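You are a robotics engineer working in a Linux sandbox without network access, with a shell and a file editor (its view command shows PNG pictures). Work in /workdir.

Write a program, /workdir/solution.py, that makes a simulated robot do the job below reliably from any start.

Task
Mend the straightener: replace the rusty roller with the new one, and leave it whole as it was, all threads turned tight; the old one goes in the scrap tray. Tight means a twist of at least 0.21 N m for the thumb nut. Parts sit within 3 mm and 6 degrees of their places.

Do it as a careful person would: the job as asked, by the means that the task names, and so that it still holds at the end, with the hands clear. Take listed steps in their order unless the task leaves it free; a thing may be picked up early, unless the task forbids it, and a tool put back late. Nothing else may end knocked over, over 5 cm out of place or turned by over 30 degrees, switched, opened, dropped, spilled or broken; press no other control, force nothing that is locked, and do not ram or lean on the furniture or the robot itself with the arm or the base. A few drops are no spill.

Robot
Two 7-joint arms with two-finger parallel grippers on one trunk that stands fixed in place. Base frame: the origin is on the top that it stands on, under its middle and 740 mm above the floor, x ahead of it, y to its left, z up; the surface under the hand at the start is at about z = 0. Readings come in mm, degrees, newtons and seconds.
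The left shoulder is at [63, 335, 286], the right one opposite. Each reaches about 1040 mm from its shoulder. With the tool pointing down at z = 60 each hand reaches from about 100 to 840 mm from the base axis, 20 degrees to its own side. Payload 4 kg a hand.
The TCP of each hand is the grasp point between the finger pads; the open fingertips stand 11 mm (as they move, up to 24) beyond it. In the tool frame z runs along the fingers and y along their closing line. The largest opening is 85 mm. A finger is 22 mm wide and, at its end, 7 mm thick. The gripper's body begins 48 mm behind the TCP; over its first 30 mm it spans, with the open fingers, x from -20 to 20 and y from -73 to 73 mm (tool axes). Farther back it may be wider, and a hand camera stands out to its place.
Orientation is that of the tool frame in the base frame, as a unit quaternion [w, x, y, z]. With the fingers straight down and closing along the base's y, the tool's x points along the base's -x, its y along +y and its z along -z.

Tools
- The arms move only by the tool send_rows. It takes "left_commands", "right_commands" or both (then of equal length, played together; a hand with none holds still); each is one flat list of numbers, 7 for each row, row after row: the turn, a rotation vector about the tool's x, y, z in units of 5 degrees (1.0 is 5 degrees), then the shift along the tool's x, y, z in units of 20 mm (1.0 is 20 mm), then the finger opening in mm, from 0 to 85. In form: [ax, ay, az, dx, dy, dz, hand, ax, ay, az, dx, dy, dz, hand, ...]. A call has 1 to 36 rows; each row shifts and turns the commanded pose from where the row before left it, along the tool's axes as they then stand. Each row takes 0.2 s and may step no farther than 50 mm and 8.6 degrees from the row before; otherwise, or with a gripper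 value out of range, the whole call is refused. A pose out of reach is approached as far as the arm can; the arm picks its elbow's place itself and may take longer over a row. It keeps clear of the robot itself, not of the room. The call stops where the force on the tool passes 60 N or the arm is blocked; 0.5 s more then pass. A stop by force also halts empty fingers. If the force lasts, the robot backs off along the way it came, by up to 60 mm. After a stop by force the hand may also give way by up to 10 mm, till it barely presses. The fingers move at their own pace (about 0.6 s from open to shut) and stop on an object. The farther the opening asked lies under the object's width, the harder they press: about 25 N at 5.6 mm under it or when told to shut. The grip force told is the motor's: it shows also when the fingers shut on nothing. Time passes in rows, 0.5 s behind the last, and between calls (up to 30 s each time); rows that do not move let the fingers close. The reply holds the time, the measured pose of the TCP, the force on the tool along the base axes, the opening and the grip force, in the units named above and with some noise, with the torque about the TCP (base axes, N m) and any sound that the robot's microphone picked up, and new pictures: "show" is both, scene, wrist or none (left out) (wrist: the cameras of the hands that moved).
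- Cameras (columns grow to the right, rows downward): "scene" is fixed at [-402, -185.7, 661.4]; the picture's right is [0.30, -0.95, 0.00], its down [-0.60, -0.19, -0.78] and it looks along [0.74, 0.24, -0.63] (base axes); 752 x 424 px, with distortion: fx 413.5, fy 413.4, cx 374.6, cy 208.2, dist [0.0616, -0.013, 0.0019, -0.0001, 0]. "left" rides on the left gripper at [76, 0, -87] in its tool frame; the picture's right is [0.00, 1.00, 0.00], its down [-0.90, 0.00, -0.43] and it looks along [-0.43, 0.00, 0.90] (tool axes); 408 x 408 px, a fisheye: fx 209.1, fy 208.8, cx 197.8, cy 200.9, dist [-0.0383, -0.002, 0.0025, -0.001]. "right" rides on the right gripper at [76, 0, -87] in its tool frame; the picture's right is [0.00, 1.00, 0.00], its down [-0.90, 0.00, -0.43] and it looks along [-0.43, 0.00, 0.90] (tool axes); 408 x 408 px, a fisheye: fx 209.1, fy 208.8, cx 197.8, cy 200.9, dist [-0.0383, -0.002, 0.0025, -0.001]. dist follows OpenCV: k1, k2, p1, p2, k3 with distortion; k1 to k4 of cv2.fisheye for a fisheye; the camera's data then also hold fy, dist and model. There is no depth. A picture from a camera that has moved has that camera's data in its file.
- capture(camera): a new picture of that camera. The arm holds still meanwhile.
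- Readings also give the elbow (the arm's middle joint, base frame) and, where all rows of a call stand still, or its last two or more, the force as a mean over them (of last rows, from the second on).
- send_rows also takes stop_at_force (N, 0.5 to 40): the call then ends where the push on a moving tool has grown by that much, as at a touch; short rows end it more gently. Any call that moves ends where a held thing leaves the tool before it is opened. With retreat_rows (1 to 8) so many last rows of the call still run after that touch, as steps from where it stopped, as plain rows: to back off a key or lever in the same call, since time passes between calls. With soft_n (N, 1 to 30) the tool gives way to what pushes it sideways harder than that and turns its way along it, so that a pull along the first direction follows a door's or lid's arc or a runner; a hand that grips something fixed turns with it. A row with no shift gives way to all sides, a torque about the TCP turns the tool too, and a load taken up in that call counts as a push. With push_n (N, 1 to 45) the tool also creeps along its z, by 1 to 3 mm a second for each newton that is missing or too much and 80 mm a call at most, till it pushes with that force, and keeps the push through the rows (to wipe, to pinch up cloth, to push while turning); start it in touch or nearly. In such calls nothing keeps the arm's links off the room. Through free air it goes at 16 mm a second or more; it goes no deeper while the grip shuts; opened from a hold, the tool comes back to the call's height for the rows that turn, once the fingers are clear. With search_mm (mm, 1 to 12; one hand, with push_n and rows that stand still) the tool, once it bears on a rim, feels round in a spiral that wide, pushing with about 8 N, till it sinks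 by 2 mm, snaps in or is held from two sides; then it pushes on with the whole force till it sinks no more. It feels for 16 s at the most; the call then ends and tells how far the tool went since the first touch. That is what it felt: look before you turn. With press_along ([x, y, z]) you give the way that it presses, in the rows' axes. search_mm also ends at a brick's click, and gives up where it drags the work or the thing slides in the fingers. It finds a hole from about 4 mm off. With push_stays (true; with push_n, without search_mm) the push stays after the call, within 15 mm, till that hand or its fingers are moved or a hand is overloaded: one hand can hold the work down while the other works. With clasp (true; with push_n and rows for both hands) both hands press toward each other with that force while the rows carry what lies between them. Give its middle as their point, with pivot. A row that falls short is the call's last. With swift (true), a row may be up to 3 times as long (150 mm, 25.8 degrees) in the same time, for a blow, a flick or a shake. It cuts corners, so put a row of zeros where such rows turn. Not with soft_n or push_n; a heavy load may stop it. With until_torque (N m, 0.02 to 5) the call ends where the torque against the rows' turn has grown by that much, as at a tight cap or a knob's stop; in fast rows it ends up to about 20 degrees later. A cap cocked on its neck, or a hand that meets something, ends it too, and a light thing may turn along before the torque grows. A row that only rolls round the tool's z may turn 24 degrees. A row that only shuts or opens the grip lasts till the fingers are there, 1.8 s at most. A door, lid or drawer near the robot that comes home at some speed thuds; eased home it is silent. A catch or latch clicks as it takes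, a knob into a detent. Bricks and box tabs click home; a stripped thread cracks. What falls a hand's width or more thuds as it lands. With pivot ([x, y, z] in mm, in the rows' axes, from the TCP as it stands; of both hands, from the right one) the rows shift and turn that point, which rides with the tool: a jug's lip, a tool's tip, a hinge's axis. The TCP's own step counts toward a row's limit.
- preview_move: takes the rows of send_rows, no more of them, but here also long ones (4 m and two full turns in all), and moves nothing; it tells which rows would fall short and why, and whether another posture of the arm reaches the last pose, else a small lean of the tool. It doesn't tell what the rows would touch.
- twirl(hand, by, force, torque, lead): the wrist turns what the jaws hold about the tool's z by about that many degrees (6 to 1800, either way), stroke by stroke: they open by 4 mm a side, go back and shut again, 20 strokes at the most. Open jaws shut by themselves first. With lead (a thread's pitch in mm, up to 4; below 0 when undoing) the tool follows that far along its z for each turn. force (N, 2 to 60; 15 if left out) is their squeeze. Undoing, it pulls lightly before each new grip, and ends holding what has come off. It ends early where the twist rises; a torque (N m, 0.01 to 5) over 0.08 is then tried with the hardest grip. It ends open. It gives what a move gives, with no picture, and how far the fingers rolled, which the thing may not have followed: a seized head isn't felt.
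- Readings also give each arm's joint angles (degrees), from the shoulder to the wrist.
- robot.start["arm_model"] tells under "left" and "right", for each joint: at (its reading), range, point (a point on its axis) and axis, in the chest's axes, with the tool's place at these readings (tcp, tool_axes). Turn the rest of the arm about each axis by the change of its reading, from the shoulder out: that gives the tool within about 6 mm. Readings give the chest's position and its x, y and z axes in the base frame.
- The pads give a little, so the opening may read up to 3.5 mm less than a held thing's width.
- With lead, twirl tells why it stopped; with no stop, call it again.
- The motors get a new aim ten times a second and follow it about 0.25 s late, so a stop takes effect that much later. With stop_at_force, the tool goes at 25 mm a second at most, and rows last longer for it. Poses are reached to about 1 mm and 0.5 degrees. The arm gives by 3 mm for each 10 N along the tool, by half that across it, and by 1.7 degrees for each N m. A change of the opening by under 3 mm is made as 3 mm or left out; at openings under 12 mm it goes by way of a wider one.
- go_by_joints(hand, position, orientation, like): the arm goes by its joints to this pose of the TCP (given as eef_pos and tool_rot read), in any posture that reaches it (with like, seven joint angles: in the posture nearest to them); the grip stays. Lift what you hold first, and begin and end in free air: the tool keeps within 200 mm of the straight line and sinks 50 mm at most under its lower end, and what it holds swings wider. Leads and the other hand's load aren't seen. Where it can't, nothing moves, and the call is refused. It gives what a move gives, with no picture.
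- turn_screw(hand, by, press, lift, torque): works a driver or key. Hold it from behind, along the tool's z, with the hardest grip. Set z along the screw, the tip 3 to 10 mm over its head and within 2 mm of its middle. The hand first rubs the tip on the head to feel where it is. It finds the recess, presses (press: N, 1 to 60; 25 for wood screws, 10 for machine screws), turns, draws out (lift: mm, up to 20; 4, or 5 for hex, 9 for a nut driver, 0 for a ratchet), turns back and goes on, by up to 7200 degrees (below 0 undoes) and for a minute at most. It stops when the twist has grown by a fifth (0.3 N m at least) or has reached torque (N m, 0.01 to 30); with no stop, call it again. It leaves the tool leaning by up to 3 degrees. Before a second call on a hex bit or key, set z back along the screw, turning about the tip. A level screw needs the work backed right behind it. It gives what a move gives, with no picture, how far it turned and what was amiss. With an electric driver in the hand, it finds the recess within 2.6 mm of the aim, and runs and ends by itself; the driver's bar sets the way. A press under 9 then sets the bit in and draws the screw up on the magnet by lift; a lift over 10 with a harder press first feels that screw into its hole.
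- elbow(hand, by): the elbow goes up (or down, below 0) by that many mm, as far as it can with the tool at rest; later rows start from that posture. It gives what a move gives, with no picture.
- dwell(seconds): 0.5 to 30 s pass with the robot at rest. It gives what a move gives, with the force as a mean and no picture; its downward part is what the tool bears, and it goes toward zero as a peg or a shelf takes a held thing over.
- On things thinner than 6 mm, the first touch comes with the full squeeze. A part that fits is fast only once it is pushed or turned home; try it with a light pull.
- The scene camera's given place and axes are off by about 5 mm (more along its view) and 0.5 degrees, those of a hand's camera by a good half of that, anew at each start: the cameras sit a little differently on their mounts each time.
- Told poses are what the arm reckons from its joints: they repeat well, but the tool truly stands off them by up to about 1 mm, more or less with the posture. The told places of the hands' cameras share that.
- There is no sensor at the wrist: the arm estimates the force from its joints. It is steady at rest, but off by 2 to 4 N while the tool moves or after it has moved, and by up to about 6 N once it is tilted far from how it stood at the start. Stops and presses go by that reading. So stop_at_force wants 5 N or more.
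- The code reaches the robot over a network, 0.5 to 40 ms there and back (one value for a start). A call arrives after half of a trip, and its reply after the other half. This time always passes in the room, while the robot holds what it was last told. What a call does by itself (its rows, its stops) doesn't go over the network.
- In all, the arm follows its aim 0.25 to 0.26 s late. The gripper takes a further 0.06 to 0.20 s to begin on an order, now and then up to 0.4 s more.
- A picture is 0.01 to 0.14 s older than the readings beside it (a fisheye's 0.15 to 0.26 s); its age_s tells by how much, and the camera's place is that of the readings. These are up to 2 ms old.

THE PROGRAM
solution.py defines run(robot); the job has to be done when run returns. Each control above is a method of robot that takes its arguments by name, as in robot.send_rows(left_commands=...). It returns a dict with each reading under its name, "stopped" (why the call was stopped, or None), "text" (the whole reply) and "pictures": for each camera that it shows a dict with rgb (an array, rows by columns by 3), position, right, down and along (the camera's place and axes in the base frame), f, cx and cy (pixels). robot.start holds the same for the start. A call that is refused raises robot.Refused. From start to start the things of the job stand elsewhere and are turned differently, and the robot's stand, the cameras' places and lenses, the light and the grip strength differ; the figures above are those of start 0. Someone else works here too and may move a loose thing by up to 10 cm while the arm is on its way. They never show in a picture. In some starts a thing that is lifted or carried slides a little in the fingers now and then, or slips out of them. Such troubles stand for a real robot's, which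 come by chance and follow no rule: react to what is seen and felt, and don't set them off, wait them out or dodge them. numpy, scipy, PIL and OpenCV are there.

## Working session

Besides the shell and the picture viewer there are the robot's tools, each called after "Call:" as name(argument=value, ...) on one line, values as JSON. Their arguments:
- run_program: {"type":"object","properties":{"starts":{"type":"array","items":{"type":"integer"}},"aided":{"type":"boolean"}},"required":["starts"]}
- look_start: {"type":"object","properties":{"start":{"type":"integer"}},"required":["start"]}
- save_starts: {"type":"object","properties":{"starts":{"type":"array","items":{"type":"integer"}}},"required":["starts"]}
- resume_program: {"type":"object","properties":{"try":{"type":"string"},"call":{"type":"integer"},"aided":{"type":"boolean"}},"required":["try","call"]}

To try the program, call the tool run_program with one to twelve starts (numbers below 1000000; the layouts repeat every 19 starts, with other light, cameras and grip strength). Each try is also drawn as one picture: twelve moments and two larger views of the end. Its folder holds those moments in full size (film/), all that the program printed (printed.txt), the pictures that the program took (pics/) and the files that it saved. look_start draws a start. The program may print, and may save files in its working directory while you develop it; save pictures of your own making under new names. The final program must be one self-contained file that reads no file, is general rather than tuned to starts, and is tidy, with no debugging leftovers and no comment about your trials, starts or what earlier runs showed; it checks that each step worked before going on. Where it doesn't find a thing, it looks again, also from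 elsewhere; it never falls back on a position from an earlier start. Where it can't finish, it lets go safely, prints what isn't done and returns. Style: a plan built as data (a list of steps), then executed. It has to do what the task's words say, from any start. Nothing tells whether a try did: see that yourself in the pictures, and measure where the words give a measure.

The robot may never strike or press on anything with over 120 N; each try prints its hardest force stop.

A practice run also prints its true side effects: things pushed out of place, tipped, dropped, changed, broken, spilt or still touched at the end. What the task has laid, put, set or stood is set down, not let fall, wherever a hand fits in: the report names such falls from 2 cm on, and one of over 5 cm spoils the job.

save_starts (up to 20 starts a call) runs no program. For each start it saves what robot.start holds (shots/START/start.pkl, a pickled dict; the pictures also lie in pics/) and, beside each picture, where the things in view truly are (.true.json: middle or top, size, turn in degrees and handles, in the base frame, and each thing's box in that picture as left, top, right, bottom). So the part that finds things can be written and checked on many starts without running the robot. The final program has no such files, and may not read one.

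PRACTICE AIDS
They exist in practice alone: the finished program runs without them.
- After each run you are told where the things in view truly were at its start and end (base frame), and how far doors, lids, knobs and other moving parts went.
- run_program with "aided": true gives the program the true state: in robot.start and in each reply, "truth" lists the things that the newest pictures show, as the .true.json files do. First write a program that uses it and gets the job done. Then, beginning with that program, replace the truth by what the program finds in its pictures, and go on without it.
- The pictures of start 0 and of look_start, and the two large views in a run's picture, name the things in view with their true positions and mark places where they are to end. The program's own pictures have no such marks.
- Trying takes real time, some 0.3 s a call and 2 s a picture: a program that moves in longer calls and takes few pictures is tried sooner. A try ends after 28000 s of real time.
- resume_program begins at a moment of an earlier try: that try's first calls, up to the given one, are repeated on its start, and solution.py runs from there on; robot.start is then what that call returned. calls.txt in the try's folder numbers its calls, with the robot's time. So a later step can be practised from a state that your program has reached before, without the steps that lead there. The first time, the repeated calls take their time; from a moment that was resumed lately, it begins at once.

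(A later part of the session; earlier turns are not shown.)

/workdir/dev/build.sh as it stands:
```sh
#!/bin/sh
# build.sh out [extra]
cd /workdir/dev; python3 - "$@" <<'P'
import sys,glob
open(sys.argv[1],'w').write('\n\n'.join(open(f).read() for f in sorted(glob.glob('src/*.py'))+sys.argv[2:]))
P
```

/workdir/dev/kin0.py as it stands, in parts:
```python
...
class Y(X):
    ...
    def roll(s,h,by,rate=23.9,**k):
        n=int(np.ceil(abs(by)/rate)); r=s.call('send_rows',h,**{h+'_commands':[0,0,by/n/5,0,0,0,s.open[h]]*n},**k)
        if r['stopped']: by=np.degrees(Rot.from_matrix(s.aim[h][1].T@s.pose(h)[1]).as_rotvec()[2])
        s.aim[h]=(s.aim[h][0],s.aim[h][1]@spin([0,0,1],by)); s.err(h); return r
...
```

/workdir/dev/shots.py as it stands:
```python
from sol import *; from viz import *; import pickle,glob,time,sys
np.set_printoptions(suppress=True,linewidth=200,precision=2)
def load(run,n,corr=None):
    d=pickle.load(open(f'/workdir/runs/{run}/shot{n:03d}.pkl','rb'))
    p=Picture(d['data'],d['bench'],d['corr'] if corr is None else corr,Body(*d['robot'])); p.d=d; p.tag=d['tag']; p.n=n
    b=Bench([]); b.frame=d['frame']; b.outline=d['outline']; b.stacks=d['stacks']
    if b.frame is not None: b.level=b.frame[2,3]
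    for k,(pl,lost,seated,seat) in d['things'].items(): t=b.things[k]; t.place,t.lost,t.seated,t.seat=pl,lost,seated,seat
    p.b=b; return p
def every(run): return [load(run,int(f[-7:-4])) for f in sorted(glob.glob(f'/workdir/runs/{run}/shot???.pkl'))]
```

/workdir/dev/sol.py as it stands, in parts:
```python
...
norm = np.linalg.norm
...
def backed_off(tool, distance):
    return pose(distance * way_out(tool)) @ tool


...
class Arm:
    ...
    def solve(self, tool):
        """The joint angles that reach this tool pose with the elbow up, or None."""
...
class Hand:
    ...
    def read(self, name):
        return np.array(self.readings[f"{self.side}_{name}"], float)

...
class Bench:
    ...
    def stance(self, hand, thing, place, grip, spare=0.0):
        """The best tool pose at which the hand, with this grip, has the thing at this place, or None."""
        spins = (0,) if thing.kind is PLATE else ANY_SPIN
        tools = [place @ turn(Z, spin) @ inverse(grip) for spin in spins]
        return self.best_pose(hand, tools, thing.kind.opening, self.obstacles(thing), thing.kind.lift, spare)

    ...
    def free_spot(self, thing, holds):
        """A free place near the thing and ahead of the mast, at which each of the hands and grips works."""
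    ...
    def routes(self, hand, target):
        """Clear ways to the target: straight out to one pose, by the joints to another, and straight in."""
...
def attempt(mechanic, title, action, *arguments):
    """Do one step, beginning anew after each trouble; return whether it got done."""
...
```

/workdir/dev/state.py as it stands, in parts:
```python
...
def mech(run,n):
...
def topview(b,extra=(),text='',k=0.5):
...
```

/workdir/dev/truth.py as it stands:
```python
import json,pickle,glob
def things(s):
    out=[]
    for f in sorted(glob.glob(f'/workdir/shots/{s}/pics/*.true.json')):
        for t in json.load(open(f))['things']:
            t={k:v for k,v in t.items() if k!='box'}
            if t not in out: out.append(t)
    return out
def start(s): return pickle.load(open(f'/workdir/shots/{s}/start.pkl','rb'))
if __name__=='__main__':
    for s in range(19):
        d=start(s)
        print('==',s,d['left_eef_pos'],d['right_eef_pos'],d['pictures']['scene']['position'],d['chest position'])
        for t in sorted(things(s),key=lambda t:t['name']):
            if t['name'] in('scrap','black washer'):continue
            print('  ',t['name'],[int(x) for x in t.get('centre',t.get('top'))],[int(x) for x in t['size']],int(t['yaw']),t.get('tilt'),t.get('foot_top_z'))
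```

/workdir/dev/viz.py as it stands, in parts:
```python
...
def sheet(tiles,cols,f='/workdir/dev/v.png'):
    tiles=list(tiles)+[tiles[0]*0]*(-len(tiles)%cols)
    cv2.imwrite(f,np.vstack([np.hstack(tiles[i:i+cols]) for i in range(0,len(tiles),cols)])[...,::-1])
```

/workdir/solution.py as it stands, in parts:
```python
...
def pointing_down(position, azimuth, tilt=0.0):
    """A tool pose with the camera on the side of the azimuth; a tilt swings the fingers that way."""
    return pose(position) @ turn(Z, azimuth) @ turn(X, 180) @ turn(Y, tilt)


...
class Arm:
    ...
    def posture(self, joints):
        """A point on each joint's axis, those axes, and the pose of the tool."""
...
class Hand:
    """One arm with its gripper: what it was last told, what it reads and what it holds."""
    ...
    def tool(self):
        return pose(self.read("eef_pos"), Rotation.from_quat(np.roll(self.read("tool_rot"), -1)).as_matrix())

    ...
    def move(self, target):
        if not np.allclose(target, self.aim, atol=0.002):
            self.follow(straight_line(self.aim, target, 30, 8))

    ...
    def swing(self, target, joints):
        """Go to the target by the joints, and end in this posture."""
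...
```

```bash
cd /workdir/dev; awk '/STEP screw the first nut/,0' ../runs/018_start2/log.txt | cut -c1-170 | sed 's/grip_anew<screw_on/GA/; s/screw_on<attempt/S/; s/set_opening<grip_anew/close/; s/move<tighten/T/' | sed -n '36,82p'
```

```text
  #358 739.7 l se close [287.0, -6.3, 105.5] [-0.4, 0.8, 1.4] 0.04 32.8 [73, 30, 24, 112, -18, 42, -82] 
  #359 745.5 l se S [286.7, -6.7, 104.6] [0.5, 0.4, 2.0] -0.14 32.8 [34, 33, -32, 110, 25, 43, 77] 
  #360 752.6 l se GA [286.7, -6.6, 104.0] [3.2, -1.2, 2.1] -0.01 45.6 [73, 30, 24, 112, -18, 42, -83] 
  #361 754.2 l se close [286.7, -6.5, 104.2] [2.8, -0.6, 2.7] -0.04 32.8 [73, 30, 24, 112, -18, 42, -83] 
  #362 759.9 l se S [286.7, -6.5, 103.6] [0.7, 0.2, 1.5] -0.11 32.8 [34, 33, -32, 110, 25, 44, 76] 
  #363 767.0 l se GA [286.4, -6.4, 103.5] [0.4, 0.2, 1.1] -0.16 45.6 [73, 30, 24, 112, -18, 42, -82] 
  #364 768.1 l se close [286.5, -6.4, 103.7] [0.4, 0.3, 1.4] -0.17 31.6 [73, 30, 24, 112, -18, 42, -82] 
  #365 777.9 l se S [287.0, -6.6, 102.8] [0.4, 2.0, 0.8] 0.0 31.6 [34, 33, -32, 110, 25, 44, 76] 
  #366 784.8 l se GA [286.9, -6.3, 102.3] [0.3, 1.2, 1.3] -0.19 46.4 [72, 30, 23, 112, -18, 42, -83] 
  #367 786.4 l se close [286.9, -6.3, 102.5] [0.2, 1.3, 1.5] -0.19 32.8 [72, 30, 23, 112, -18, 42, -83] 
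  #368 790.1 l se S [287.0, -6.7, 102.1] [2.8, 0.8, 0.7] 0.01 32.8 [59, 29, 4, 111, -3, 40, -24] {'stopped': 'stopped in row 11 (left hand): torque'}
  #369 794.0 l se GA [287.1, -6.9, 102.9] [1.0, 0.5, 0.9] -0.16 45.6 [73, 30, 24, 112, -18, 42, -83] 
  #370 795.6 l se close [286.7, -6.5, 102.9] [0.9, 0.4, 1.1] -0.18 32.4 [73, 30, 24, 112, -18, 42, -83] 
  #371 796.3 l se T [286.7, -6.5, 102.8] [0.1, -0.2, 1.8] -0.06 32.4 [72, 30, 23, 112, -17, 42, -80] 
  #372 797.0 l se T [286.7, -6.5, 102.8] [0.1, 0.3, 2.2] -0.02 32.4 [72, 30, 22, 112, -16, 42, -78] 
  #373 797.8 l se T [286.7, -6.5, 102.8] [-0.8, 0.4, 2.6] 0.09 32.4 [71, 30, 21, 112, -16, 41, -76] 
  #374 798.5 l se T [286.7, -6.5, 102.8] [-0.6, -0.6, 2.8] 0.12 32.0 [70, 30, 20, 112, -15, 41, -73] 
  #375 799.2 l se T [286.7, -6.5, 102.8] [-1.2, -1.0, 1.5] 0.11 32.0 [70, 30, 19, 112, -14, 41, -71] 
  #376 799.9 l se T [286.7, -6.5, 102.8] [-0.8, -0.5, -0.2] -0.02 32.0 [69, 30, 19, 112, -14, 41, -69] 
  #377 800.6 l se T [286.6, -6.5, 102.8] [-1.0, 0.5, 0.6] 0.12 32.0 [69, 30, 18, 112, -13, 41, -66] 
  #378 801.4 l se T [286.6, -6.5, 102.7] [0.1, 0.7, 0.5] 0.09 32.0 [68, 30, 17, 112, -12, 41, -64] 
  #379 802.1 l se T [286.6, -6.5, 102.7] [0.1, 0.7, 2.6] 0.07 32.0 [68, 29, 16, 112, -12, 41, -62] 
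  #380 802.8 l se T [286.6, -6.5, 102.7] [1.1, 0.7, 3.3] 0.02 32.0 [67, 29, 15, 111, -11, 41, -59] 
  #381 803.5 l se T [286.6, -6.5, 102.7] [0.4, -0.2, 3.1] 0.17 32.0 [66, 29, 14, 111, -10, 41, -57] 
  #382 804.2 l se T [286.6, -6.5, 102.7] [1.2, -0.5, 2.9] 0.02 32.0 [66, 29, 14, 111, -10, 40, -55] 
  #383 805.0 l se T [286.6, -6.5, 102.7] [0.1, -1.0, 2.7] 0.08 32.0 [65, 29, 13, 111, -9, 40, -52] 
  #384 805.7 l se T [286.6, -6.5, 102.7] [1.3, -0.2, 3.0] 0.0 32.0 [64, 29, 12, 111, -8, 40, -50] 
  #385 806.4 l se T [286.6, -6.5, 102.7] [1.8, -1.0, 2.5] 0.08 32.0 [64, 29, 11, 111, -8, 40, -47] 
  #386 809.3 l se GA [286.6, -6.6, 103.0] [0.5, 0.9, 2.0] -0.01 46.4 [73, 30, 24, 112, -18, 42, -82] 
  #387 811.0 l se close [286.6, -6.5, 102.9] [0.7, 0.8, 2.2] -0.02 32.8 [73, 30, 24, 112, -18, 42, -82] 
  #388 817.2 l se S [287.0, -6.8, 102.3] [1.5, 0.4, 1.4] -0.07 32.8 [34, 33, -32, 110, 25, 44, 76] 
  #389 824.1 l se GA [286.2, -6.5, 101.7] [2.6, 1.4, 1.4] -0.02 46.0 [73, 30, 24, 112, -18, 41, -83] 
  #390 825.7 l se close [286.3, -6.7, 101.9] [2.0, 1.6, 1.2] -0.05 32.8 [73, 30, 24, 112, -18, 41, -83] 
  #391 831.8 l se S [287.2, -6.5, 101.4] [1.4, 0.2, 3.1] -0.01 32.8 [34, 34, -32, 110, 25, 44, 76] 
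  #392 838.8 l se GA [286.6, -6.3, 101.2] [1.8, 0.7, 1.1] -0.04 46.0 [73, 30, 24, 112, -18, 42, -82] 
  #393 839.9 l se close [286.8, -6.5, 101.3] [2.0, 0.5, 1.3] 0.04 32.0 [73, 30, 24, 112, -18, 42, -82] 
  #394 846.4 l se S [286.9, -6.7, 100.5] [1.0, 1.6, 1.7] -0.09 32.0 [34, 34, -31, 110, 25, 43, 76] 
  #395 854.2 l se GA [286.8, -6.5, 100.3] [0.1, 1.4, 3.9] 0.16 46.4 [72, 30, 24, 112, -18, 41, -82] 
  #396 855.9 l se close [286.8, -6.5, 100.4] [0.0, 1.6, 4.2] 0.16 32.8 [72, 30, 24, 112, -18, 41, -82] 
  #397 858.3 l se S [286.8, -6.5, 100.0] [-2.1, -3.2, 1.5] -0.29 32.8 [61, 29, 7, 111, -6, 40, -37] {'stopped': 'stopped in row 10 (left hand): torque'}
  #398 861.6 l se GA [286.8, -6.2, 100.5] [1.1, 1.6, 1.1] 0.08 46.0 [72, 30, 23, 112, -17, 41, -84] 
  #399 863.4 l se close [286.8, -6.6, 100.2] [4.1, -4.2, 2.2] -0.07 32.8 [72, 30, 23, 112, -17, 41, -84] 
  #400 864.1 l se T [286.8, -6.6, 100.1] [2.9, -2.4, 3.0] 0.3 32.8 [72, 30, 22, 112, -17, 41, -82] 
  #401 864.9 l se T [286.9, -6.6, 99.7] [-0.8, 2.6, 0.4] 0.33 32.8 [71, 30, 21, 112, -16, 41, -79] 
  #402 865.6 l se T [286.9, -6.6, 99.4] [2.4, -2.9, -0.9] 0.55 32.8 [70, 30, 20, 112, -16, 41, -77] 
  #403 866.3 l se T [286.8, -6.6, 99.2] [-2.0, 3.3, 4.4] 0.98 32.8 [70, 30, 20, 111, -15, 41, -75] 
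  #404 867.0 l se T [286.7, -6.6, 98.8] [4.1, -6.2, 3.4] 0.61 32.8 [70, 30, 19, 111, -14, 41, -73] 
```

```bash
cd /workdir/dev && grep -il "crack\|sound" ../runs/018*/log.txt; python3 - <<'E'
import re
for s in (2,0,13,16):
    L=open(f'/workdir/runs/018_start{s}/log.txt').read().split('STEP screw the first')[1].split('While')[0].split('\n'); out=[]
    for l in L:
        m=re.match(r'\s+#\d+ \S+ \w se (\S+) \[.*?\] \[.*?\] (\S+) (\S+)',l)
        if m:
            k=m.group(1); t=m.group(2)
            out.append({'move<tighten':t,'grip_anew<screw_on':'| o'+t,'set_opening<grip_anew':'c'+t,'screw_on<attempt':('STOP' if 'torque' in l else 'S')+t}.get(k,''))
    print(s,' '.join(out)[:1150]); print()
E
```

```text
2             | o0.0 c0.0 S-0.1 | o-0.01 c-0.07 S-0.11 | o0.13 c0.14 S0.11 | o0.02 c0.04 S-0.14 | o-0.01 c-0.04 S-0.11 | o-0.16 c-0.17 S0.0 | o-0.19 c-0.19 STOP0.01 | o-0.16 c-0.18 -0.06 -0.02 0.09 0.12 0.11 -0.02 0.12 0.09 0.07 0.02 0.17 0.02 0.08 0.0 0.08 | o-0.01 c-0.02 S-0.07 | o-0.02 c-0.05 S-0.01 | o-0.04 c0.04 S-0.09 | o0.16 c0.16 STOP-0.29 | o0.08 c-0.07 0.3 0.33 0.55 0.98 0.61 0.98 0.55 0.81 0.96 0.91 0.95 0.89 0.96 1.14 1.12 | o0.01 c0.28 STOP-0.81 | o0.08 c-0.28 1.0 1.32 1.2 1.4 1.78 1.74 1.47 1.8 1.98 1.84 1.73 1.75 0.86 1.41 1.81 | o0.13 c-0.34 STOP-0.91 | o-0.1 c0.04 1.18 1.36 1.51 1.73 2.06 2.08 2.01 2.13 1.72 2.26 2.31 2.58 2.39 2.25 2.35 | o-0.01 c0.34 STOP-0.23 | o-0.29 c-0.16 1.21 1.88 2.28 2.25 2.01 1.87 1.29 1.88 1.69 1.78 2.1 2.23 2.46 2.44 2.46 | o-0.05 c0.28 STOP-0.66 | o-0.08 c-0.29 1.28 1.73 2.0 2.25 2.17 2.18 2.19 1.22 2.14 2.11 1.86 1.62 1.83 2.11 2.56 | o-0.15 c-0.67 STOP-1.5 | o-0.1 c-0.1 1.12 1.57 1.33 1.6 2.15 2.28 2.25 2.41 2.17 1.25 2.04 2.07 1.7 1.51 1.57

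0             | o0.04 c0.03 S0.05 | o0.17 c0.17 S-0.07 | o0.0 c-0.02 S0.15 | o0.01 c0.03 S0.06 | o0.07 c0.06 S0.11 | o0.04 c0.02 S0.19 | o-0.12 c-0.09 S-0.03 | o0.05 c0.04 S0.06 | o0.07 c0.06 S0.02 | o0.05 c0.08 STOP-0.33 | o0.04 c-0.16 0.39 0.47 0.57 0.75 0.58 0.76 0.96 0.94 0.77 0.86 0.71 0.62 0.58 0.37 0.51 | o-0.05 c-0.07 STOP-0.75 | o0.02 c0.1 0.77 0.67 0.5 0.54 0.47 0.67 0.88 0.94 0.8 0.74 0.65 0.69 0.67 0.58 0.42 | o-0.02 c-0.09 STOP-0.45 | o0.07 c0.0 0.8 0.67 0.62 0.54 0.45 0.52 0.7 0.84 0.85 0.91 0.89 0.85 0.69 0.67 0.56 | o0.01 c-0.1 STOP-0.51 | o0.07 c0.17 0.75 0.55 0.64 0.68 0.69 0.58 0.46 0.86 0.83 0.71 0.8 0.74 0.78 0.7 0.64 | o0.13 c-0.03 STOP-0.64 | o0.07 c0.09 0.83 0.57 0.65 0.78 0.7 0.49 0.59 0.78 0.93 0.87 1.03 0.79 0.8 0.77 0.7 | o0.05 c-0.11 STOP-0.42 | o0.08 c0.13 0.8 0.9 0.75 0.62 0.63 0.48 0.41 0.61 0.86 1.05 0.73 0.79 0.78 0.62 0.74 | o0.02 c0.08 STOP-0.52 | o-0.02 c0.02 0.79 0.56 0.73 0.71 0.67 0.56 0.63 0.46 0.67 0.77 1.03 0.74 0.91 0.74 0.68

13              | o0.23 c0.22 S0.16 | o0.14 c0.19 S0.14 | o0.08 c0.09 S0.12 | o0.07 c0.08 S0.12 | o0.12 c0.15 S0.16 | o0.23 c0.21 S0.14 | o0.15 c0.19 S0.11 | o0.16 c0.16 S-0.05 | o0.0 c0.01 S0.22 | o0.05 c0.02 STOP0.05 | o0.2 c0.25 0.41 0.31 0.43 0.54 0.62 0.62 0.7 0.72 0.96 0.55 0.88 0.9 0.56 0.63 0.9 | o0.13 c0.2 STOP-0.34 | o0.19 c0.17 0.93 0.7 0.49 0.75 1.07 0.98 1.07 1.13 0.99 1.35 1.08 1.12 1.07 0.39 0.86 | o0.1 c-0.14 STOP-0.21 | o0.18 c0.39 1.18 1.22 1.11 0.95 0.86 0.96 0.7 0.63 0.93 1.22 1.25 0.82 1.2 0.96 0.91 | o0.14 c0.23 STOP-0.23 | o0.37 c0.45 1.37 1.41 1.22 1.16 1.08 0.9 0.84 0.8 0.7 1.01 0.99 0.77 1.16 1.09 1.27 | o0.08 c0.0 STOP-0.34 | o0.09 c0.07 0.82 1.13 1.18 1.23 1.1 0.87 0.91 0.82 0.87 0.42 0.78 0.92 1.38 1.31 1.09 | o-0.03 c0.06 STOP-0.52 | o0.17 c0.07 0.63 0.97 1.15 1.29 1.05 1.14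 1.0 0.89 0.7 0.66 0.6 0.34 1.18 1.46 1.18 | o0.24 c0.16 STOP-0.84 | o0.09 c0.18 0.56 0.81 1.08 1.27 1.31 1.15 1.04 1.09 0.85 0.84 0.68 0.66 0.85 1.03 1.4

16             | o0.04 c0.03 S0.19 | o0.04 c0.04 S0.07 | o0.21 c0.23 S-0.01 | o0.18 c0.15 S0.05 | o0.14 c0.13 S0.21 | o0.06 c0.07 S0.09 | o0.13 c0.15 S0.12 | o0.03 c0.02 S0.11 | o-0.04 c-0.03 S0.1 | o0.14 c0.17 S0.02 | o0.05 c0.05 S0.1 | o0.1 c0.07 S0.07 | o0.13 c0.14 S0.04 | o0.01 c0.0 S0.14 | o0.02 c0.03 S0.03 | o0.08 c0.08 S0.07 | o0.06 c0.06 S0.1 | o0.04 c0.04 S0.05 | o-0.01 c0.0 S-0.02 | o0.1 c0.11 S0.06 | o0.1 c0.11 S0.04 | o0.09 c0.1 S0.01 | o-0.02 c-0.03 S0.07 | o0.04 c0.04 S0.1 | o-0.04 c-0.04 STOP-0.16 | o0.07 c0.11 0.32 0.27 0.36 0.36 0.45 0.59 0.71 0.7 0.8 0.89 0.97 0.95 1.04 0.76 0.85 | o0.04 c-0.04 STOP-0.61 | o0.06 c-0.08 0.3 0.47 0.71 0.97 0.9 0.85 0.79 0.67 0.44 0.45 0.26 0.4 0.6 0.96 0.88 | o0.08 c0.07 STOP-0.31 | o0.07 c0.22 0.26 0.41 0.57 0.96 0.93 0.87 0.74 0.74 0.59 0.39 0.43 0.37 0.59 0.76 0.88 | o0.05 c-0.21 STOP-0.68 | o-0.02 c-0.19 0.36 0.35 0.61 0.92 1.09 0.9 0.87 0.73 0.63 0.51 0.41 0.22 0.59 0.75 1.07 | o0.01 c0.16 STOP-0.39 | o0.13 c-0.03 0.53 0.46 0.61 0.85 1.06 0.92 0.74 0.71 0.62 0.5 0.46 0.23 0.53 0.79 0.9 | o0.16 c0.07 STOP-0.49 | o-0.06 c-0.31 0.15 0.33 0.59 0.8 0.79 0.77 0.69 0.62 0.49 0.41 0.37 0.2
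```

```bash
cd /workdir/dev && cat > lg.sh <<'E'
#!/bin/sh
# lg.sh run from to
awk "/$2/,/$3/" /workdir/runs/$1/log.txt | sed -E 's/ \[(-?[0-9]+, ){6}-?[0-9]+\]//; s/<attempt.*<run//; s/<attempt//; s/ +/ /g; s/\{.stopped.: .stopped in row [0-9]+ \((left|right) hand\)//; s/, /,/g' | cut -c1-${4:-150}
E
chmod +x lg.sh; ./lg.sh 018_start0 "STEP take off the first washer" "STEP unscrew" | tail -9;  ./lg.sh 018_start0 "STEP put the first washer" "found" ; echo ======; ./lg.sh 018_start3 "STEP take off the first washer" "STEP unscrew" | tail -9;  ./lg.sh 018_start3 "STEP put the first washer" "STEP put the second" | head -42
```

```text
 grip first washer [ 0.61 0.08 24.6 ] err [-0.12 -0.58 -0.2 ] tilt 1
 #97 264.9 l se move<feel [351.4,-15.1,66.3] [1.2,-0.1,-0.9] 0.08 23.9 
 #98 268.3 l se feel<set_down [351.9,-15.7,24.1] [1.6,-1.3,-1.5] 0.17 23.9 : touch"}
 short -0.40
 #99 269.8 l se let_go<release [351.5,-15.3,66.3] [1.0,0.3,-2.1] 0.06 38.1 
 shot 17 left release<set_down<take_off
 near black moved [ 0.55 -0.19 0. ] sure 0.97
 sight first washer True [352.55 -16.19 -0.1 ] err [ 0.55 -0.19 -0.1 ] tilt 0
STEP unscrew the second nut
STEP put the first washer back
 #290 626.9 l se set_opening<take [203.2,-73.7,137.5] [1.5,0.5,-2.6] -0.05 38.8 
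 #291 630.7 l go go<travel [353.0,-16.7,130.1] [-0.7,-0.2,-1.5] -0.01 38.8 
 #292 631.8 l se move<go [352.5,-16.1,66.7] [1.7,-0.7,-0.6] 0.02 38.8 
 shot 51 left approach<take<fetch<fit
 near black moved [0.3 0.13 0. ] sure 0.96
 sight first washer True [352.85 -16.06 -0.1 ] err [ 0.85 -0.06 -0.1 ] tilt 0
 #295 633.5 l se move<feel [352.4,-16.1,66.7] [1.7,-0.7,-0.9] 0.01 38.8 
 #296 636.2 l se feel<grasp [352.7,-16.4,24.0] [1.8,0.2,-0.5] 0.12 38.8 
 #297 637.1 l se set_opening<grasp [352.7,-16.5,24.0] [1.8,0.1,-0.5] 0.12 15.5 
While trying to put the first washer back: the fingers missed the first washer
 #298 638.0 l se move<free_hands [352.6,-15.5,85.4] [1.4,0.6,-1.4] 0.03 15.5 
 #299 640.1 l go go<travel [352.4,-15.8,199.7] [0.1,-0.1,-2.3] -0.06 15.5 
 shot 52 left find<fetch<fit
 shot 53 scene find<fetch<fit
 found first washer [ 256.95 -174.79 -0.1 ] err [ 0.95 1.21 -0.1 ] tilt 0
======
 grip first washer [-0.13 0.26 24.6 ] err [ 0.05 0.38 -0.6 ] tilt 1
 #92 230.9 l se move<feel [288.4,8.3,63.9] [0.5,-0.9,-0.7] 0.11 23.6 
 #93 234.2 l se feel<set_down [288.5,8.0,21.5] [0.7,-0.5,0.7] -0.05 23.6 : touch"}
 short -0.50
 #94 235.8 l se let_go<release [288.2,8.0,63.4] [2.5,-0.6,0.0] -0.21 38.4 
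 shot 17 left release<set_down<take_off
 near black moved [ 0.61 -0.45 0. ] sure 0.97
 sight first washer True [288.61 7.55 -2.6 ] err [ 0.61 -0.45 0.4 ] tilt 0
STEP unscrew the second nut
STEP put the first washer back
 #333 692.2 l se set_opening<take [216.3,-182.0,134.6] [2.6,0.6,0.1] -0.19 39.2 
 #334 694.3 l go go<travel [288.7,7.7,128.3] [-1.7,0.0,-0.7] -0.03 39.2 
 #335 695.5 l se move<go [288.0,7.8,63.4] [1.4,-0.4,0.4] 0.02 39.2 
 shot 55 left approach<take<fetch<fit
 near black moved [-0.1 0.2 0. ] sure 0.91
 sight first washer True [288.51 7.75 -2.6 ] err [ 0.51 -0.25 0.4 ] tilt 0
 #338 697.2 l se move<feel [287.9,7.9,63.8] [1.3,-0.4,0.0] 0.03 39.2 
 #339 699.0 l se feel<grasp [289.2,7.2,47.0] [3.4,-0.4,1.3] -0.03 39.2 : touch"}
 short 25.05
While trying to put the first washer back: the fingers met something on their way round the first washer
 #340 699.9 l se move<free_hands [288.4,7.8,107.2] [0.4,0.2,0.0] -0.03 39.2 
 #341 701.9 l go go<travel [288.7,7.5,197.4] [1.0,-0.5,1.2] -0.19 39.2 
 shot 56 left find<fetch<fit
 shot 57 scene find<fetch<fit
 found first washer [288.53 7.63 -2.6 ] err [ 0.53 -0.37 0.4 ] tilt 0
 #345 705.8 l go go<travel [288.5,7.8,64.0] [2.3,-0.3,0.5] 0.01 39.2 
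 shot 58 left approach<take<fetch<fit
 near black moved [ 0.22 -0.02 0. ] sure 0.93
 sight first washer True [288.75 7.61 -2.6 ] err [ 0.75 -0.39 0.4 ] tilt 0
 #348 707.6 l se move<feel [288.5,7.8,64.0] [2.3,-0.1,0.5] -0.02 39.2 
 #349 709.4 l se feel<grasp [288.8,6.5,47.1] [0.2,-1.0,0.8] -0.03 39.2 : touch"}
 short 25.15
While trying to put the first washer back: the fingers met something on their way round the first washer
 #350 710.3 l se move<free_hands [288.2,8.0,107.5] [2.3,-1.1,-0.9] -0.04 39.2 
 #351 712.2 l go go<travel [288.3,7.8,197.5] [0.3,2.1,-0.3] -0.14 39.2 
 shot 59 left find<fetch<fit
 shot 60 scene find<fetch<fit
 found first washer [288.48 7.94 -2.6 ] err [ 0.48 -0.06 0.4 ] tilt 0
 #355 716.2 l go go<travel [288.6,8.0,63.8] [2.6,0.7,-1.2] 0.0 39.2 
 shot 61 left approach<take<fetch<fit
 near black moved [-0. -0.4 0. ] sure 0.93
 sight first washer True [288.48 7.54 -2.6 ] err [ 0.48 -0.46 0.4 ] tilt 0
 #358 718.0 l se move<feel [288.4,8.1,63.5] [3.2,0.7,-1.2] 0.02 39.2 
 #359 719.7 l se feel<grasp [288.8,6.9,47.1] [0.7,0.5,1.3] -0.1 39.2 : touch"}
 short 25.15
While trying to put the first washer back: the fingers met something on their way round the first washer
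 #360 720.6 l se move<free_hands [288.5,8.1,107.5] [0.5,0.4,-0.2] -0.06 39.2 
 #361 722.5 l go go<travel [288.3,7.3,198.1] [1.9,-1.1,0.2] -0.04 39.2 
 shot 62 left find<fetch<fit
 shot 63 scene find<fetch<fit
 found first washer [288.36 7.67 -2.6 ] err [ 0.36 -0.33 0.4 ] tilt 0
```

```bash
cd /workdir/dev && cat > moved.py <<'E'
import pickle,glob,sys,numpy as np
# list jumps of things in the truth between shots
for run in sys.argv[1:]:
    seen=[]
    for f in sorted(glob.glob(f'/workdir/runs/{run}/shot???.pkl')):
        d=pickle.load(open(f,'rb'))
        if d['frame'] is None or d['things']['new roller'][0] is None: continue
        P=np.array([v[0][:2,3] for v in d['things'].values() if v[0] is not None])
        for t in d['truth'] or []:
            if 'centre' not in t or t['foot_top_z'][0]>d['frame'][2,3]+15 and t['name'] in('roller','bronze collar','rusty roller'): continue
            c=np.array(t['centre'][:2])
            if np.linalg.norm(P-c,axis=1).min()>(8 if t['name'] not in('leaflet','scrap tray') else 14) and not any(np.linalg.norm(c-s)<4 for s in seen):
                seen.append(c); print(run,f[-7:-4],d['tag'][:30],t['name'],t['centre'],t['yaw'],t['tilt'],t['foot_top_z'])
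E
python3 moved.py 018_start{0,2,3,5,13,16} 017_start{0,1,7,13}; python3 show.py size=470 018_start0 51 52 018_start3 55 56
```

```text
018_start0 052 find<fetch<fit<attempt black washer [399.0, 47.0, 2.0] -105.0 0 [0.0, 5.0]
018_start2 013 release<set_down<unscrew<attem thumb nut [330.0, 94.0, 8.0] -153.0 0 [-5.0, 22.0]
018_start3 030 find_rust<attempt<attempt<run thumb nut [307.0, 41.0, 11.0] -114.0 0 [-3.0, 25.0]
018_start3 034 release<set_down<take_off<atte thumb nut [303.0, 35.0, 11.0] -111.0 0 [-3.0, 25.0]
018_start3 067 approach<take<fetch<fit black washer [288.0, 8.0, 0.0] -83.0 0 [-3.0, 2.0]
```

View /workdir/dev/v.png

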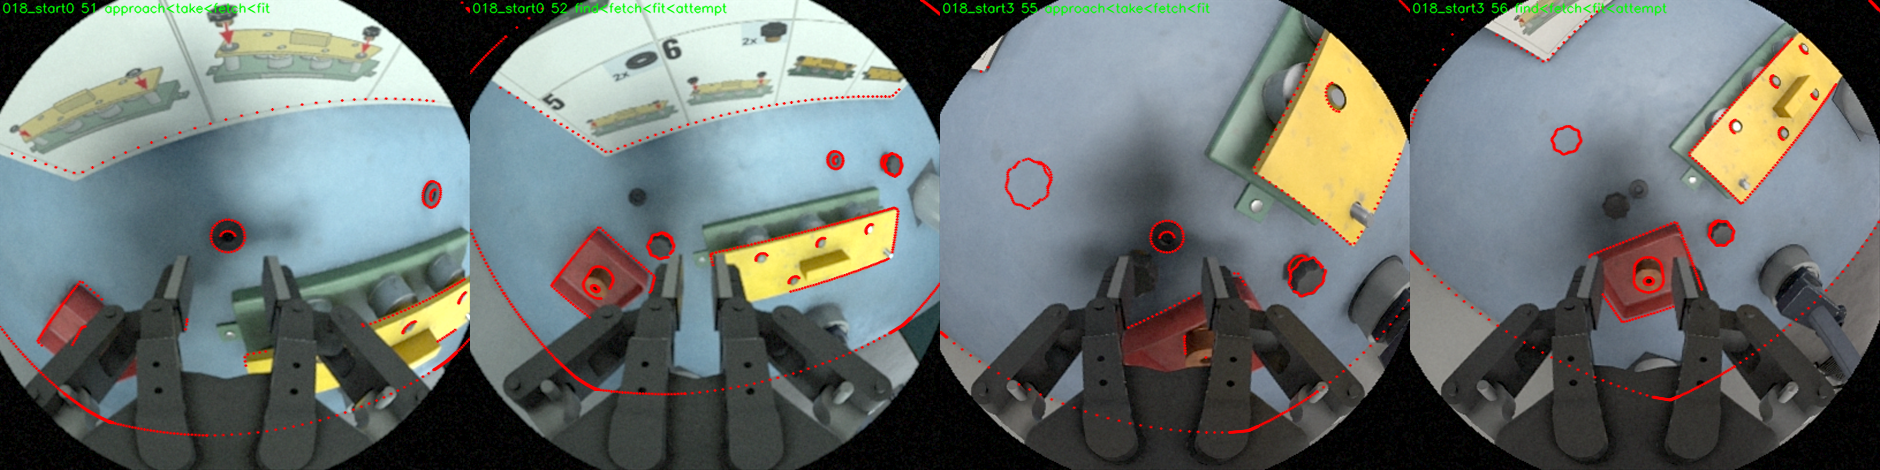

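```bash
cd /workdir/dev && ./lg.sh 018_start2 "STEP unscrew the first" "STEP take off" | tail -17; echo =====;  ./lg.sh 018_start5 "STEP put the rusty" "no clear" | grep -v "near\|shot" | head -44; echo ====;  ./lg.sh 018_start16 "STEP fit the new" "STEP put" 260 | grep -v "near\|shot"| head -24
```

```text
 #70 209.7 l se unscrew [286.5,-6.4,105.6] [1.9,0.7,-10.8] -0.03 32.4 
 #71 216.6 l se grip_anew<unscrew [286.4,-6.5,105.4] [2.0,0.5,2.7] 0.12 46.4 
 #72 217.7 l se set_opening<grip_anew [286.5,-6.7,105.5] [2.2,0.2,2.9] 0.11 32.8 
 #73 223.4 l se unscrew [286.6,-6.2,110.5] [2.6,0.1,0.4] -0.01 32.8 
 #74 225.8 l se lift<unscrew [286.8,-5.8,152.2] [1.3,1.9,3.3] -0.11 32.8 
 #75 232.0 l go go<travel [319.9,87.8,68.3] [1.0,0.4,2.3] 0.06 32.8 
 shot 12 left measure_grip<hover<set_down<unscrew
 near black moved [0.02 0.06 0. ] sure 0.63
 grip first nut [ 0. -0.05 31.7 ] err [ 0.74 -0.01 -0.6 ] tilt 0
 #78 233.8 l se move<feel [319.9,87.8,68.1] [1.0,0.2,1.7] 0.03 32.8 
 #79 236.8 l se feel<set_down [320.0,87.6,25.9] [1.5,1.9,3.2] 0.29 32.8 : touch"}
 short -0.29
 #80 238.5 l se let_go<release [320.0,87.9,68.3] [3.0,1.0,1.9] 0.01 46.4 
 shot 13 left release<set_down<unscrew
 near black moved [10.28 5.24 0. ] sure 0.90
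 sight first nut True [330.28 93.24 -5.5 ] err [ 0.28 -0.76 -0.5 ] tilt 0
STEP take off the first washer
=====
STEP put the rusty roller in the scrap tray
 #213 512.0 l se set_opening<take [487.6,-15.7,57.7] [1.7,1.5,0.2] 0.04 53.9 
 #214 513.1 l se move<go [488.1,-15.6,90.9] [1.3,1.8,1.3] -0.03 53.9 
 #215 516.9 l go go<travel [516.4,107.2,103.5] [-2.0,2.4,1.0] -0.02 53.9 
 sight rusty roller True [516.21 106.7 10.4 ] err [ 0.21 -0.3 0.4 ] tilt 0
 #218 521.5 l se feel<grasp [516.0,107.3,41.1] [0.7,2.0,2.0] 0.07 53.9 
 #219 522.4 l se set_opening<grasp [515.6,106.8,42.0] [1.3,1.8,1.9] -0.01 40.0 
 grip rusty roller [ 1.4 -0.51 31.6 ] err [0.9 0.32 0.4 ] tilt 0
 #222 526.6 l se lift<take [516.6,106.4,104.2] [-2.2,2.0,-4.6] 0.0 40.0 
 #223 527.7 l se move<go [483.6,138.6,104.0] [-0.5,4.5,-1.0] -0.03 40.0 
 #224 530.2 l go go<travel [510.1,288.3,83.6] [-0.6,3.1,0.0] 0.03 40.0 
 grip rusty roller [ 1.12 0.01 31.6 ] err [ 1.28 -0.31 0.39] tilt 0
 #227 532.0 l se move<feel [510.3,287.9,83.9] [-0.7,3.0,-0.2] 0.02 40.0 
 #228 536.1 l se feel<set_down [511.1,288.4,21.9] [-0.8,4.4,0.4] 0.02 40.0 : touch"}
 short -0.10
 #229 538.2 l se let_go<release [510.9,288.4,84.3] [-1.6,2.4,2.1] -0.03 54.8 
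 sight rusty roller True [512.16 288.16 -9.6 ] err [1.16 0.16 0.4 ] tilt 0
 #232 541.4 l go go<travel [531.7,286.9,83.1] [-0.3,0.7,4.0] 0.09 54.8 
 sight rusty roller True [512.38 288.21 -9.6 ] err [1.38 0.21 0.4 ] tilt 0
 #235 543.2 l se move<feel [531.8,286.9,83.3] [-0.5,0.6,4.0] 0.09 54.8 
 #236 546.7 l se feel<grasp [515.9,288.1,23.7] [-0.8,0.7,-0.3] 0.13 54.3 
 #237 547.8 l se set_opening<grasp [515.9,288.1,23.7] [-0.7,0.4,0.0] 0.11 40.0 
 grip rusty roller [ 5.33 -0.07 33.05] err [ 1.54 -0.61 0.4 ] tilt 0
 #240 552.0 l se lift<take [531.7,287.4,84.3] [0.1,2.4,-1.0] 0.05 40.0 
 #241 561.0 l go go<travel [831.1,183.5,87.4] [1.9,3.6,-2.0] -0.13 40.0 
 grip rusty roller [ 5.05 -0.09 33.12] err [-1.24 -0.4 0.3 ] tilt 0
 sight tray True [861.46 185.96 -9.6 ] err [5.46 0.96 0.4 ] tilt 0
While trying to put the rusty roller in the scrap tray: the hand can't bring the rusty roller there
 #244 563.1 l se move<free_hands [821.9,180.8,124.0] [-1.5,3.9,-1.9] -0.17 40.0 
 REFUSED go_by_joints it found no way there; nothing moved
 REFUSED go_by_joints it found no way there; nothing moved
 REFUSED go_by_joints it found no way there; nothing moved
 #245 564.5 l se move<go [821.3,181.7,147.9] [-0.3,4.1,-4.9] -0.18 40.0 
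 REFUSED go_by_joints it found no way there; nothing moved
 #246 565.9 l se move<go [821.5,226.6,190.0] [-1.7,2.7,-3.4] 0.01 40.0 
 REFUSED go_by_joints it found no way there; nothing moved
 #247 567.4 l se move<go [790.3,258.3,250.8] [0.6,1.3,-2.8] -0.08 40.0 
 REFUSED go_by_joints it found no way there; nothing moved
 #248 568.3 r go go<park [454.5,-260.3,500.3] [1.1,-0.1,-0.5] 0.1 85.1 
 REFUSED go_by_joints it found no way there; nothing moved
 REFUSED go_by_joints it found no way there; nothing moved
 REFUSED go_by_joints it found no way there; nothing moved
 REFUSED go_by_joints it found no way there; nothing moved
 REFUSED go_by_joints it found no way there; nothing moved
====
STEP fit the new roller
 #269 601.2 l se set_opening<take [436.1,193.4,500.1] [0.3,0.4,-0.2] 0.14 53.5 
 #270 603.1 r se move<go [-15.5,183.8,94.5] [2.7,0.8,-0.2] -0.08 54.4 
 REFUSED go_by_joints it found no way there; nothing moved
 #271 603.9 r se move<go [-15.9,183.4,96.9] [1.2,-0.3,-1.6] -0.07 54.4 
 REFUSED go_by_joints it found no way there; nothing moved
 #272 604.6 r se move<go [-15.2,183.2,127.6] [-0.7,-0.1,-2.4] -0.07 54.4 
 REFUSED go_by_joints it found no way there; nothing moved
 #273 605.4 r se move<go [-15.4,183.4,157.3] [-0.5,-0.9,-1.6] -0.17 54.4 
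 REFUSED go_by_joints it found no way there; nothing moved
 #274 606.3 r se move<go [-15.6,183.3,197.1] [-0.4,-1.7,-1.9] -0.06 54.4 
 REFUSED go_by_joints it found no way there; nothing moved
 #275 607.5 r se move<go [-15.8,183.5,257.3] [1.6,-0.4,-1.0] -0.05 54.4 
 REFUSED go_by_joints it found no way there; nothing moved
 #276 608.6 r se move<go [-15.0,183.4,337.1] [-0.6,-2.3,-0.9] -0.06 54.4 
 REFUSED go_by_joints it found no way there; nothing moved
 #277 609.7 r se move<go [-15.1,183.3,416.9] [0.6,0.5,-0.6] -0.11 54.4 
 REFUSED go_by_joints it found no way there; nothing moved
 #278 611.8 r go go<park [13.4,45.9,499.9] [-0.4,1.8,0.4] 0.0 54.4 
 #279 612.7 r se move<go [-42.1,46.0,499.7] [2.0,-0.6,-0.5] -0.06 54.4 {'right hand out of reach,approached as far as the arm can': "row 2 (row 2: the arm would meet the robot's body; short by 5.0 mm and 0.0 degrees)"}
While trying to fit the new roller: the right arm fell short of its aim
 #280 615.1 r se move<go [3.6,45.2,499.8] [-2.1,-0.5,-1.0] -0.07 54.4 
 #281 621.2 r go go<park [406.4,-530.6,500.2] [1.2,-0.1,0.1] -0.18 54.4 
 #282 624.9 l go go<travel [107.1,-116.3,89.8] [0.8,1.4,-1.0] 0.09 53.5 
```

```bash
cd /workdir/dev && grep -E "#24[14] |#27[08] " ../runs/018_start5/log.txt | cut -c1-150; grep "shot.*hover<scrap" ../runs/018_start{5,16}/log.txt; cat > t.py <<'E'
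from state import *
m=mech('018_start5',41); b=m.bench; h=m.hands[0]; t=h.held
h.aim=backed_off(h.aim,38); t.place=h.aim@h.grip
pl=b.free_spot(t,[(h,h.grip)]); tool=backed_off(b.stance(h,t,pl,h.grip),62); print(pl[:3,3],tool,h.arm.solve(tool))
for s,e in b.routes(h,tool): print(s[:3,3],e[:3,3],h.arm.solve(e),np.roll(Rotation.from_matrix(e[:3,:3]).as_quat(),1).tolist())
T=[topview(b,k=.45)]
m=mech('018_start16',38); T.append(topview(m.bench,[h.body for h in m.hands],k=.45)); print([h.joints for h in m.hands])
sheet(T,2)
E
python3 t.py
```

```text
  #241 561.0 l go go<travel [831.1, 183.5, 87.4] [1.9, 3.6, -2.0] -0.13 40.0 [13, 71, 0, 26, 5, 69, 160] 
  #244 563.1 l se move<free_hands [821.9, 180.8, 124.0] [-1.5, 3.9, -1.9] -0.17 40.0 [13, 67, 0, 28, 5, 71, 159] 
../runs/018_start5/log.txt:  shot 42 left measure_grip<hover<scrap<attempt
../runs/018_start16/log.txt:  shot 37 right measure_grip<hover<scrap<attempt
[512.  288.   -9.6] [[  0.96  -0.05  -0.26 531.48]
 [ -0.05  -1.     0.01 286.85]
 [ -0.26  -0.    -0.97  83.6 ]
 [  0.     0.     0.     1.  ]] [ 4.79 46.43  0.   81.48 -0.41 67.02 -1.46]
[525.69 287.53  90.4 ] [531.48 286.85  90.4 ] [ 4.79 45.86  0.   81.17 -0.41 67.89 -1.47] [-0.00400054811263971, 0.9911357949064906, -0.02700369976031803, -0.13001781366079093]
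[525.69 287.53 120.4 ] [531.48 286.85 120.4 ] [ 4.79 43.49  0.   79.6  -0.4  71.84 -1.5 ] [-0.00400054811263971, 0.9911357949064906, -0.02700369976031803, -0.13001781366079093]
[525.69 287.53 150.4 ] [531.48 286.85 150.4 ] [ 4.79 41.34  0.   77.65 -0.39 75.94 -1.52] [-0.00400054811263971, 0.9911357949064906, -0.02700369976031803, -0.13001781366079093]
[525.69 287.53 190.4 ] [531.48 286.85 190.4 ] [ 4.79 38.88  0.   74.33 -0.38 81.72 -1.57] [-0.00400054811263971, 0.9911357949064906, -0.02700369976031803, -0.13001781366079093]
[525.69 287.53 250.4 ] [531.48 286.85 250.4 ] [ 4.79 36.12  0.   67.92 -0.38 90.89 -1.63] [-0.00400054811263971, 0.9911357949064906, -0.02700369976031803, -0.13001781366079093]
[525.69 287.53 330.4 ] [531.48 286.85 330.4 ] [  4.79  34.51   0.    56.12  -0.39 104.3   -1.72] [-0.00400054811263971, 0.9911357949064906, -0.02700369976031803, -0.13001781366079093]
[447.74 332.53 410.4 ] [453.54 331.85 410.4 ] [  0.14  22.44   0.    61.23   0.88 111.25   3.19] [-0.00400054811263971, 0.9911357949064906, -0.02700369976031803, -0.13001781366079093]
[array([17.5,  6.9, -2.6, 64.3,  0.3, 99. ,  0. ]), array([91.5, 40.5, -3. , 89.6,  2.6, 49.8, 12.6])]
```

View /workdir/dev/v.png

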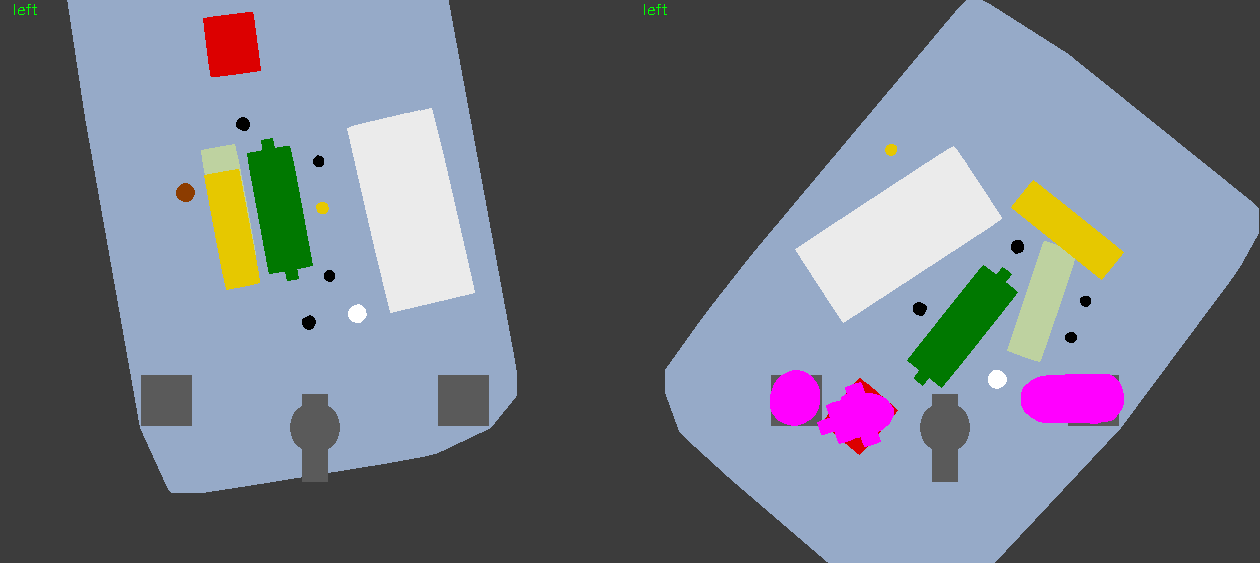

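```bash
cd /workdir/dev && sed -i "s/'018_start5',41/'018_start5',42/; /^T=\[/,\$d" t.py && python3 t.py | cut -c1-250
```

```text
[696.  256.   -9.6] [[  0.78   0.6   -0.21 711.65]
 [  0.58  -0.8   -0.15 267.42]
 [ -0.26  -0.    -0.97  83.6 ]
 [  0.     0.     0.     1.  ]] [  1.09  73.03   0.    21.71  -9.1   97.12 -37.87]
[821.35 182.21 124.31] [711.65 267.42  90.4 ] [  1.09  72.84   0.    20.91  -9.12  98.1  -38.03] [0.04039807917077898, 0.9413858281040421, 0.3112428093796439, -0.12364720560386784]
[821.35 182.21 124.31] [711.65 267.42 120.4 ] [  1.09  72.51   0.    16.19  -9.27 103.07 -38.85] [0.04039807917077898, 0.9413858281040421, 0.3112428093796439, -0.12364720560386784]
[821.35 182.21 150.4 ] [679.83 299.24 150.4 ] [ -1.52  61.98   0.    34.24  -8.53  96.05 -35.05] [0.04039807917077898, 0.9413858281040421, 0.3112428093796439, -0.12364720560386784]
[821.35 227.21 190.4 ] [679.83 299.24 190.4 ] [ -1.52  61.4    0.    28.22  -8.69 102.57 -36.05] [0.04039807917077898, 0.9413858281040421, 0.3112428093796439, -0.12364720560386784]
[789.53 214.03 250.4 ] [666.65 267.42 250.4 ] [  1.16  58.53   0.    23.48  -9.6  109.66 -40.06] [0.04039807917077898, 0.9413858281040421, 0.3112428093796439, -0.12364720560386784]
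```

```bash
cd /workdir/dev && cat > probe.py <<'E'
def run(robot):
    np.set_printoptions(suppress=True,precision=0)
    h=Hand(robot,'left',dict(robot.start)); h.move(backed_off(h.aim,60))
    for J in ([13,45,0,60,5,60,159],[1,50,0,45,-9,98,-38],[1,50,0,45,-9,98,20],[1,50,0,45,0,85,150],[1,50,0,45,0,85,-100],[1,50,0,45,0,85,-20],[-1.52,61.4,0,28.22,-8.69,102.57,-36.05]):
        J=np.array(J,float)
        try: h.swing(h.arm.posture(J)[2],J); print('ok',h.joints,h.tool[:3,3],h.readings['t'])
        except robot.Refused as e: print(J,e)
E
./build.sh ../solution.py probe.py
```

```text
(no output)
```

Call:
run_program(starts=[5], aided=true)

```text
start 5: the program ran to its end; ended at 47 s after 8 calls; force stops 0; side effects: none; picture: runs/019_start5/film.png
truly, at the start (base frame, mm): roller middle [561.0, 70.0, 25.0], turned -170.0 degrees; roller middle [488.0, 57.0, 25.0], turned -170.0 degrees; roller middle [415.0, 43.0, 25.0], turned -170.0 degrees; roller middle [249.0, -97.0, 5.0], turned 172.0 degrees; roller middle [443.0, 93.0, 25.0], turned -170.0 degrees; bridge plate middle [484.0, 78.0, 67.0], turned -170.0 degrees; black washer middle [590.0, 120.0, 61.0], turned -170.0 degrees; black washer middle [370.0, 80.0, 61.0], turned -170.0 degrees; thumb nut middle [590.0, 120.0, 78.0], turned -163.0 degrees; thumb nut middle [370.0, 80.0, 77.0], turned -170.0 degrees; rusty roller middle [516.0, 107.0, 25.0], turned -170.0 degrees; scrap top [856.0, 185.0, -6.0], turned -172.0 degrees; leaflet middle [485.0, -214.0, 123.0], turned -166.0 degrees
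truly, at the end (base frame, mm): roller middle [561.0, 70.0, 25.0], turned -170.0 degrees; roller middle [488.0, 57.0, 25.0], turned -170.0 degrees; roller middle [415.0, 43.0, 25.0], turned -170.0 degrees; roller middle [249.0, -97.0, 5.0], turned 172.0 degrees; roller middle [443.0, 93.0, 25.0], turned -170.0 degrees; bridge plate middle [484.0, 78.0, 67.0], turned -170.0 degrees; black washer middle [590.0, 120.0, 61.0], turned -170.0 degrees; black washer middle [370.0, 80.0, 61.0], turned -170.0 degrees; thumb nut middle [590.0, 120.0, 78.0], turned -163.0 degrees; thumb nut middle [370.0, 80.0, 77.0], turned -170.0 degrees; rusty roller middle [516.0, 107.0, 25.0], turned -170.0 degrees; scrap top [856.0, 185.0, -6.0], turned -172.0 degrees; leaflet middle [485.0, -214.0, 123.0], turned -166.0 degrees; scrap tray middle [856.0, 185.0, 8.0], turned -172.0 degrees
ok [ 13.  45.  -0.  60.   5.  60. 159.] [729. 198. 204.] 6.0
ok [  1.  50.   1.  45. -10.  98. -38.] [625. 271. 231.] 16.6
ok [ 1. 50. -1. 45. -8. 98. 20.] [626. 271. 231.] 20.2
ok [  0.  50.  -2.  44.   1.  86. 149.] [696. 317. 219.] 27.4
ok [   1.   50.    0.   45.   -0.   85. -100.] [696. 317. 219.] 40.6
ok [  1.  50.  -0.  45.   0.  85. -20.] [696. 317. 219.] 45.4
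ok [ -2.  61.  -1.  28.  -8. 102. -36.] [679. 300. 190.] 47.0
```

```bash
cd /workdir/dev && cat > probe.py <<'E'
def run(robot):
    np.set_printoptions(suppress=True,precision=0)
    right=robot.start['right_eef_pos'][2]<300
    h=Hand(robot,'right' if right else 'left',dict(robot.start))
    if right: h.opening=54; h.move(backed_off(h.aim,160))
    J1=h.arm.solve(pointing_down((406,-531,500),-30,10)) if right else np.array([1.09,72.84,0,20.91,-9.12,98.1,-38.03]); J0=h.joints; print(J0,J1)
    def go(J,d=0):
        try: h.swing(h.arm.posture(J)[2],J); print('ok',h.joints,h.tool[:3,3],h.readings['t']); return True
        except robot.Refused as e:
            print('refused',J,h.arm.posture(J)[2][:3,3])
            return d<3 and go((J+h.joints)/2,d+1) and go(J,d+1)
    go(J1)
E
./build.sh ../solution.py probe.py
```

```text
(no output)
```

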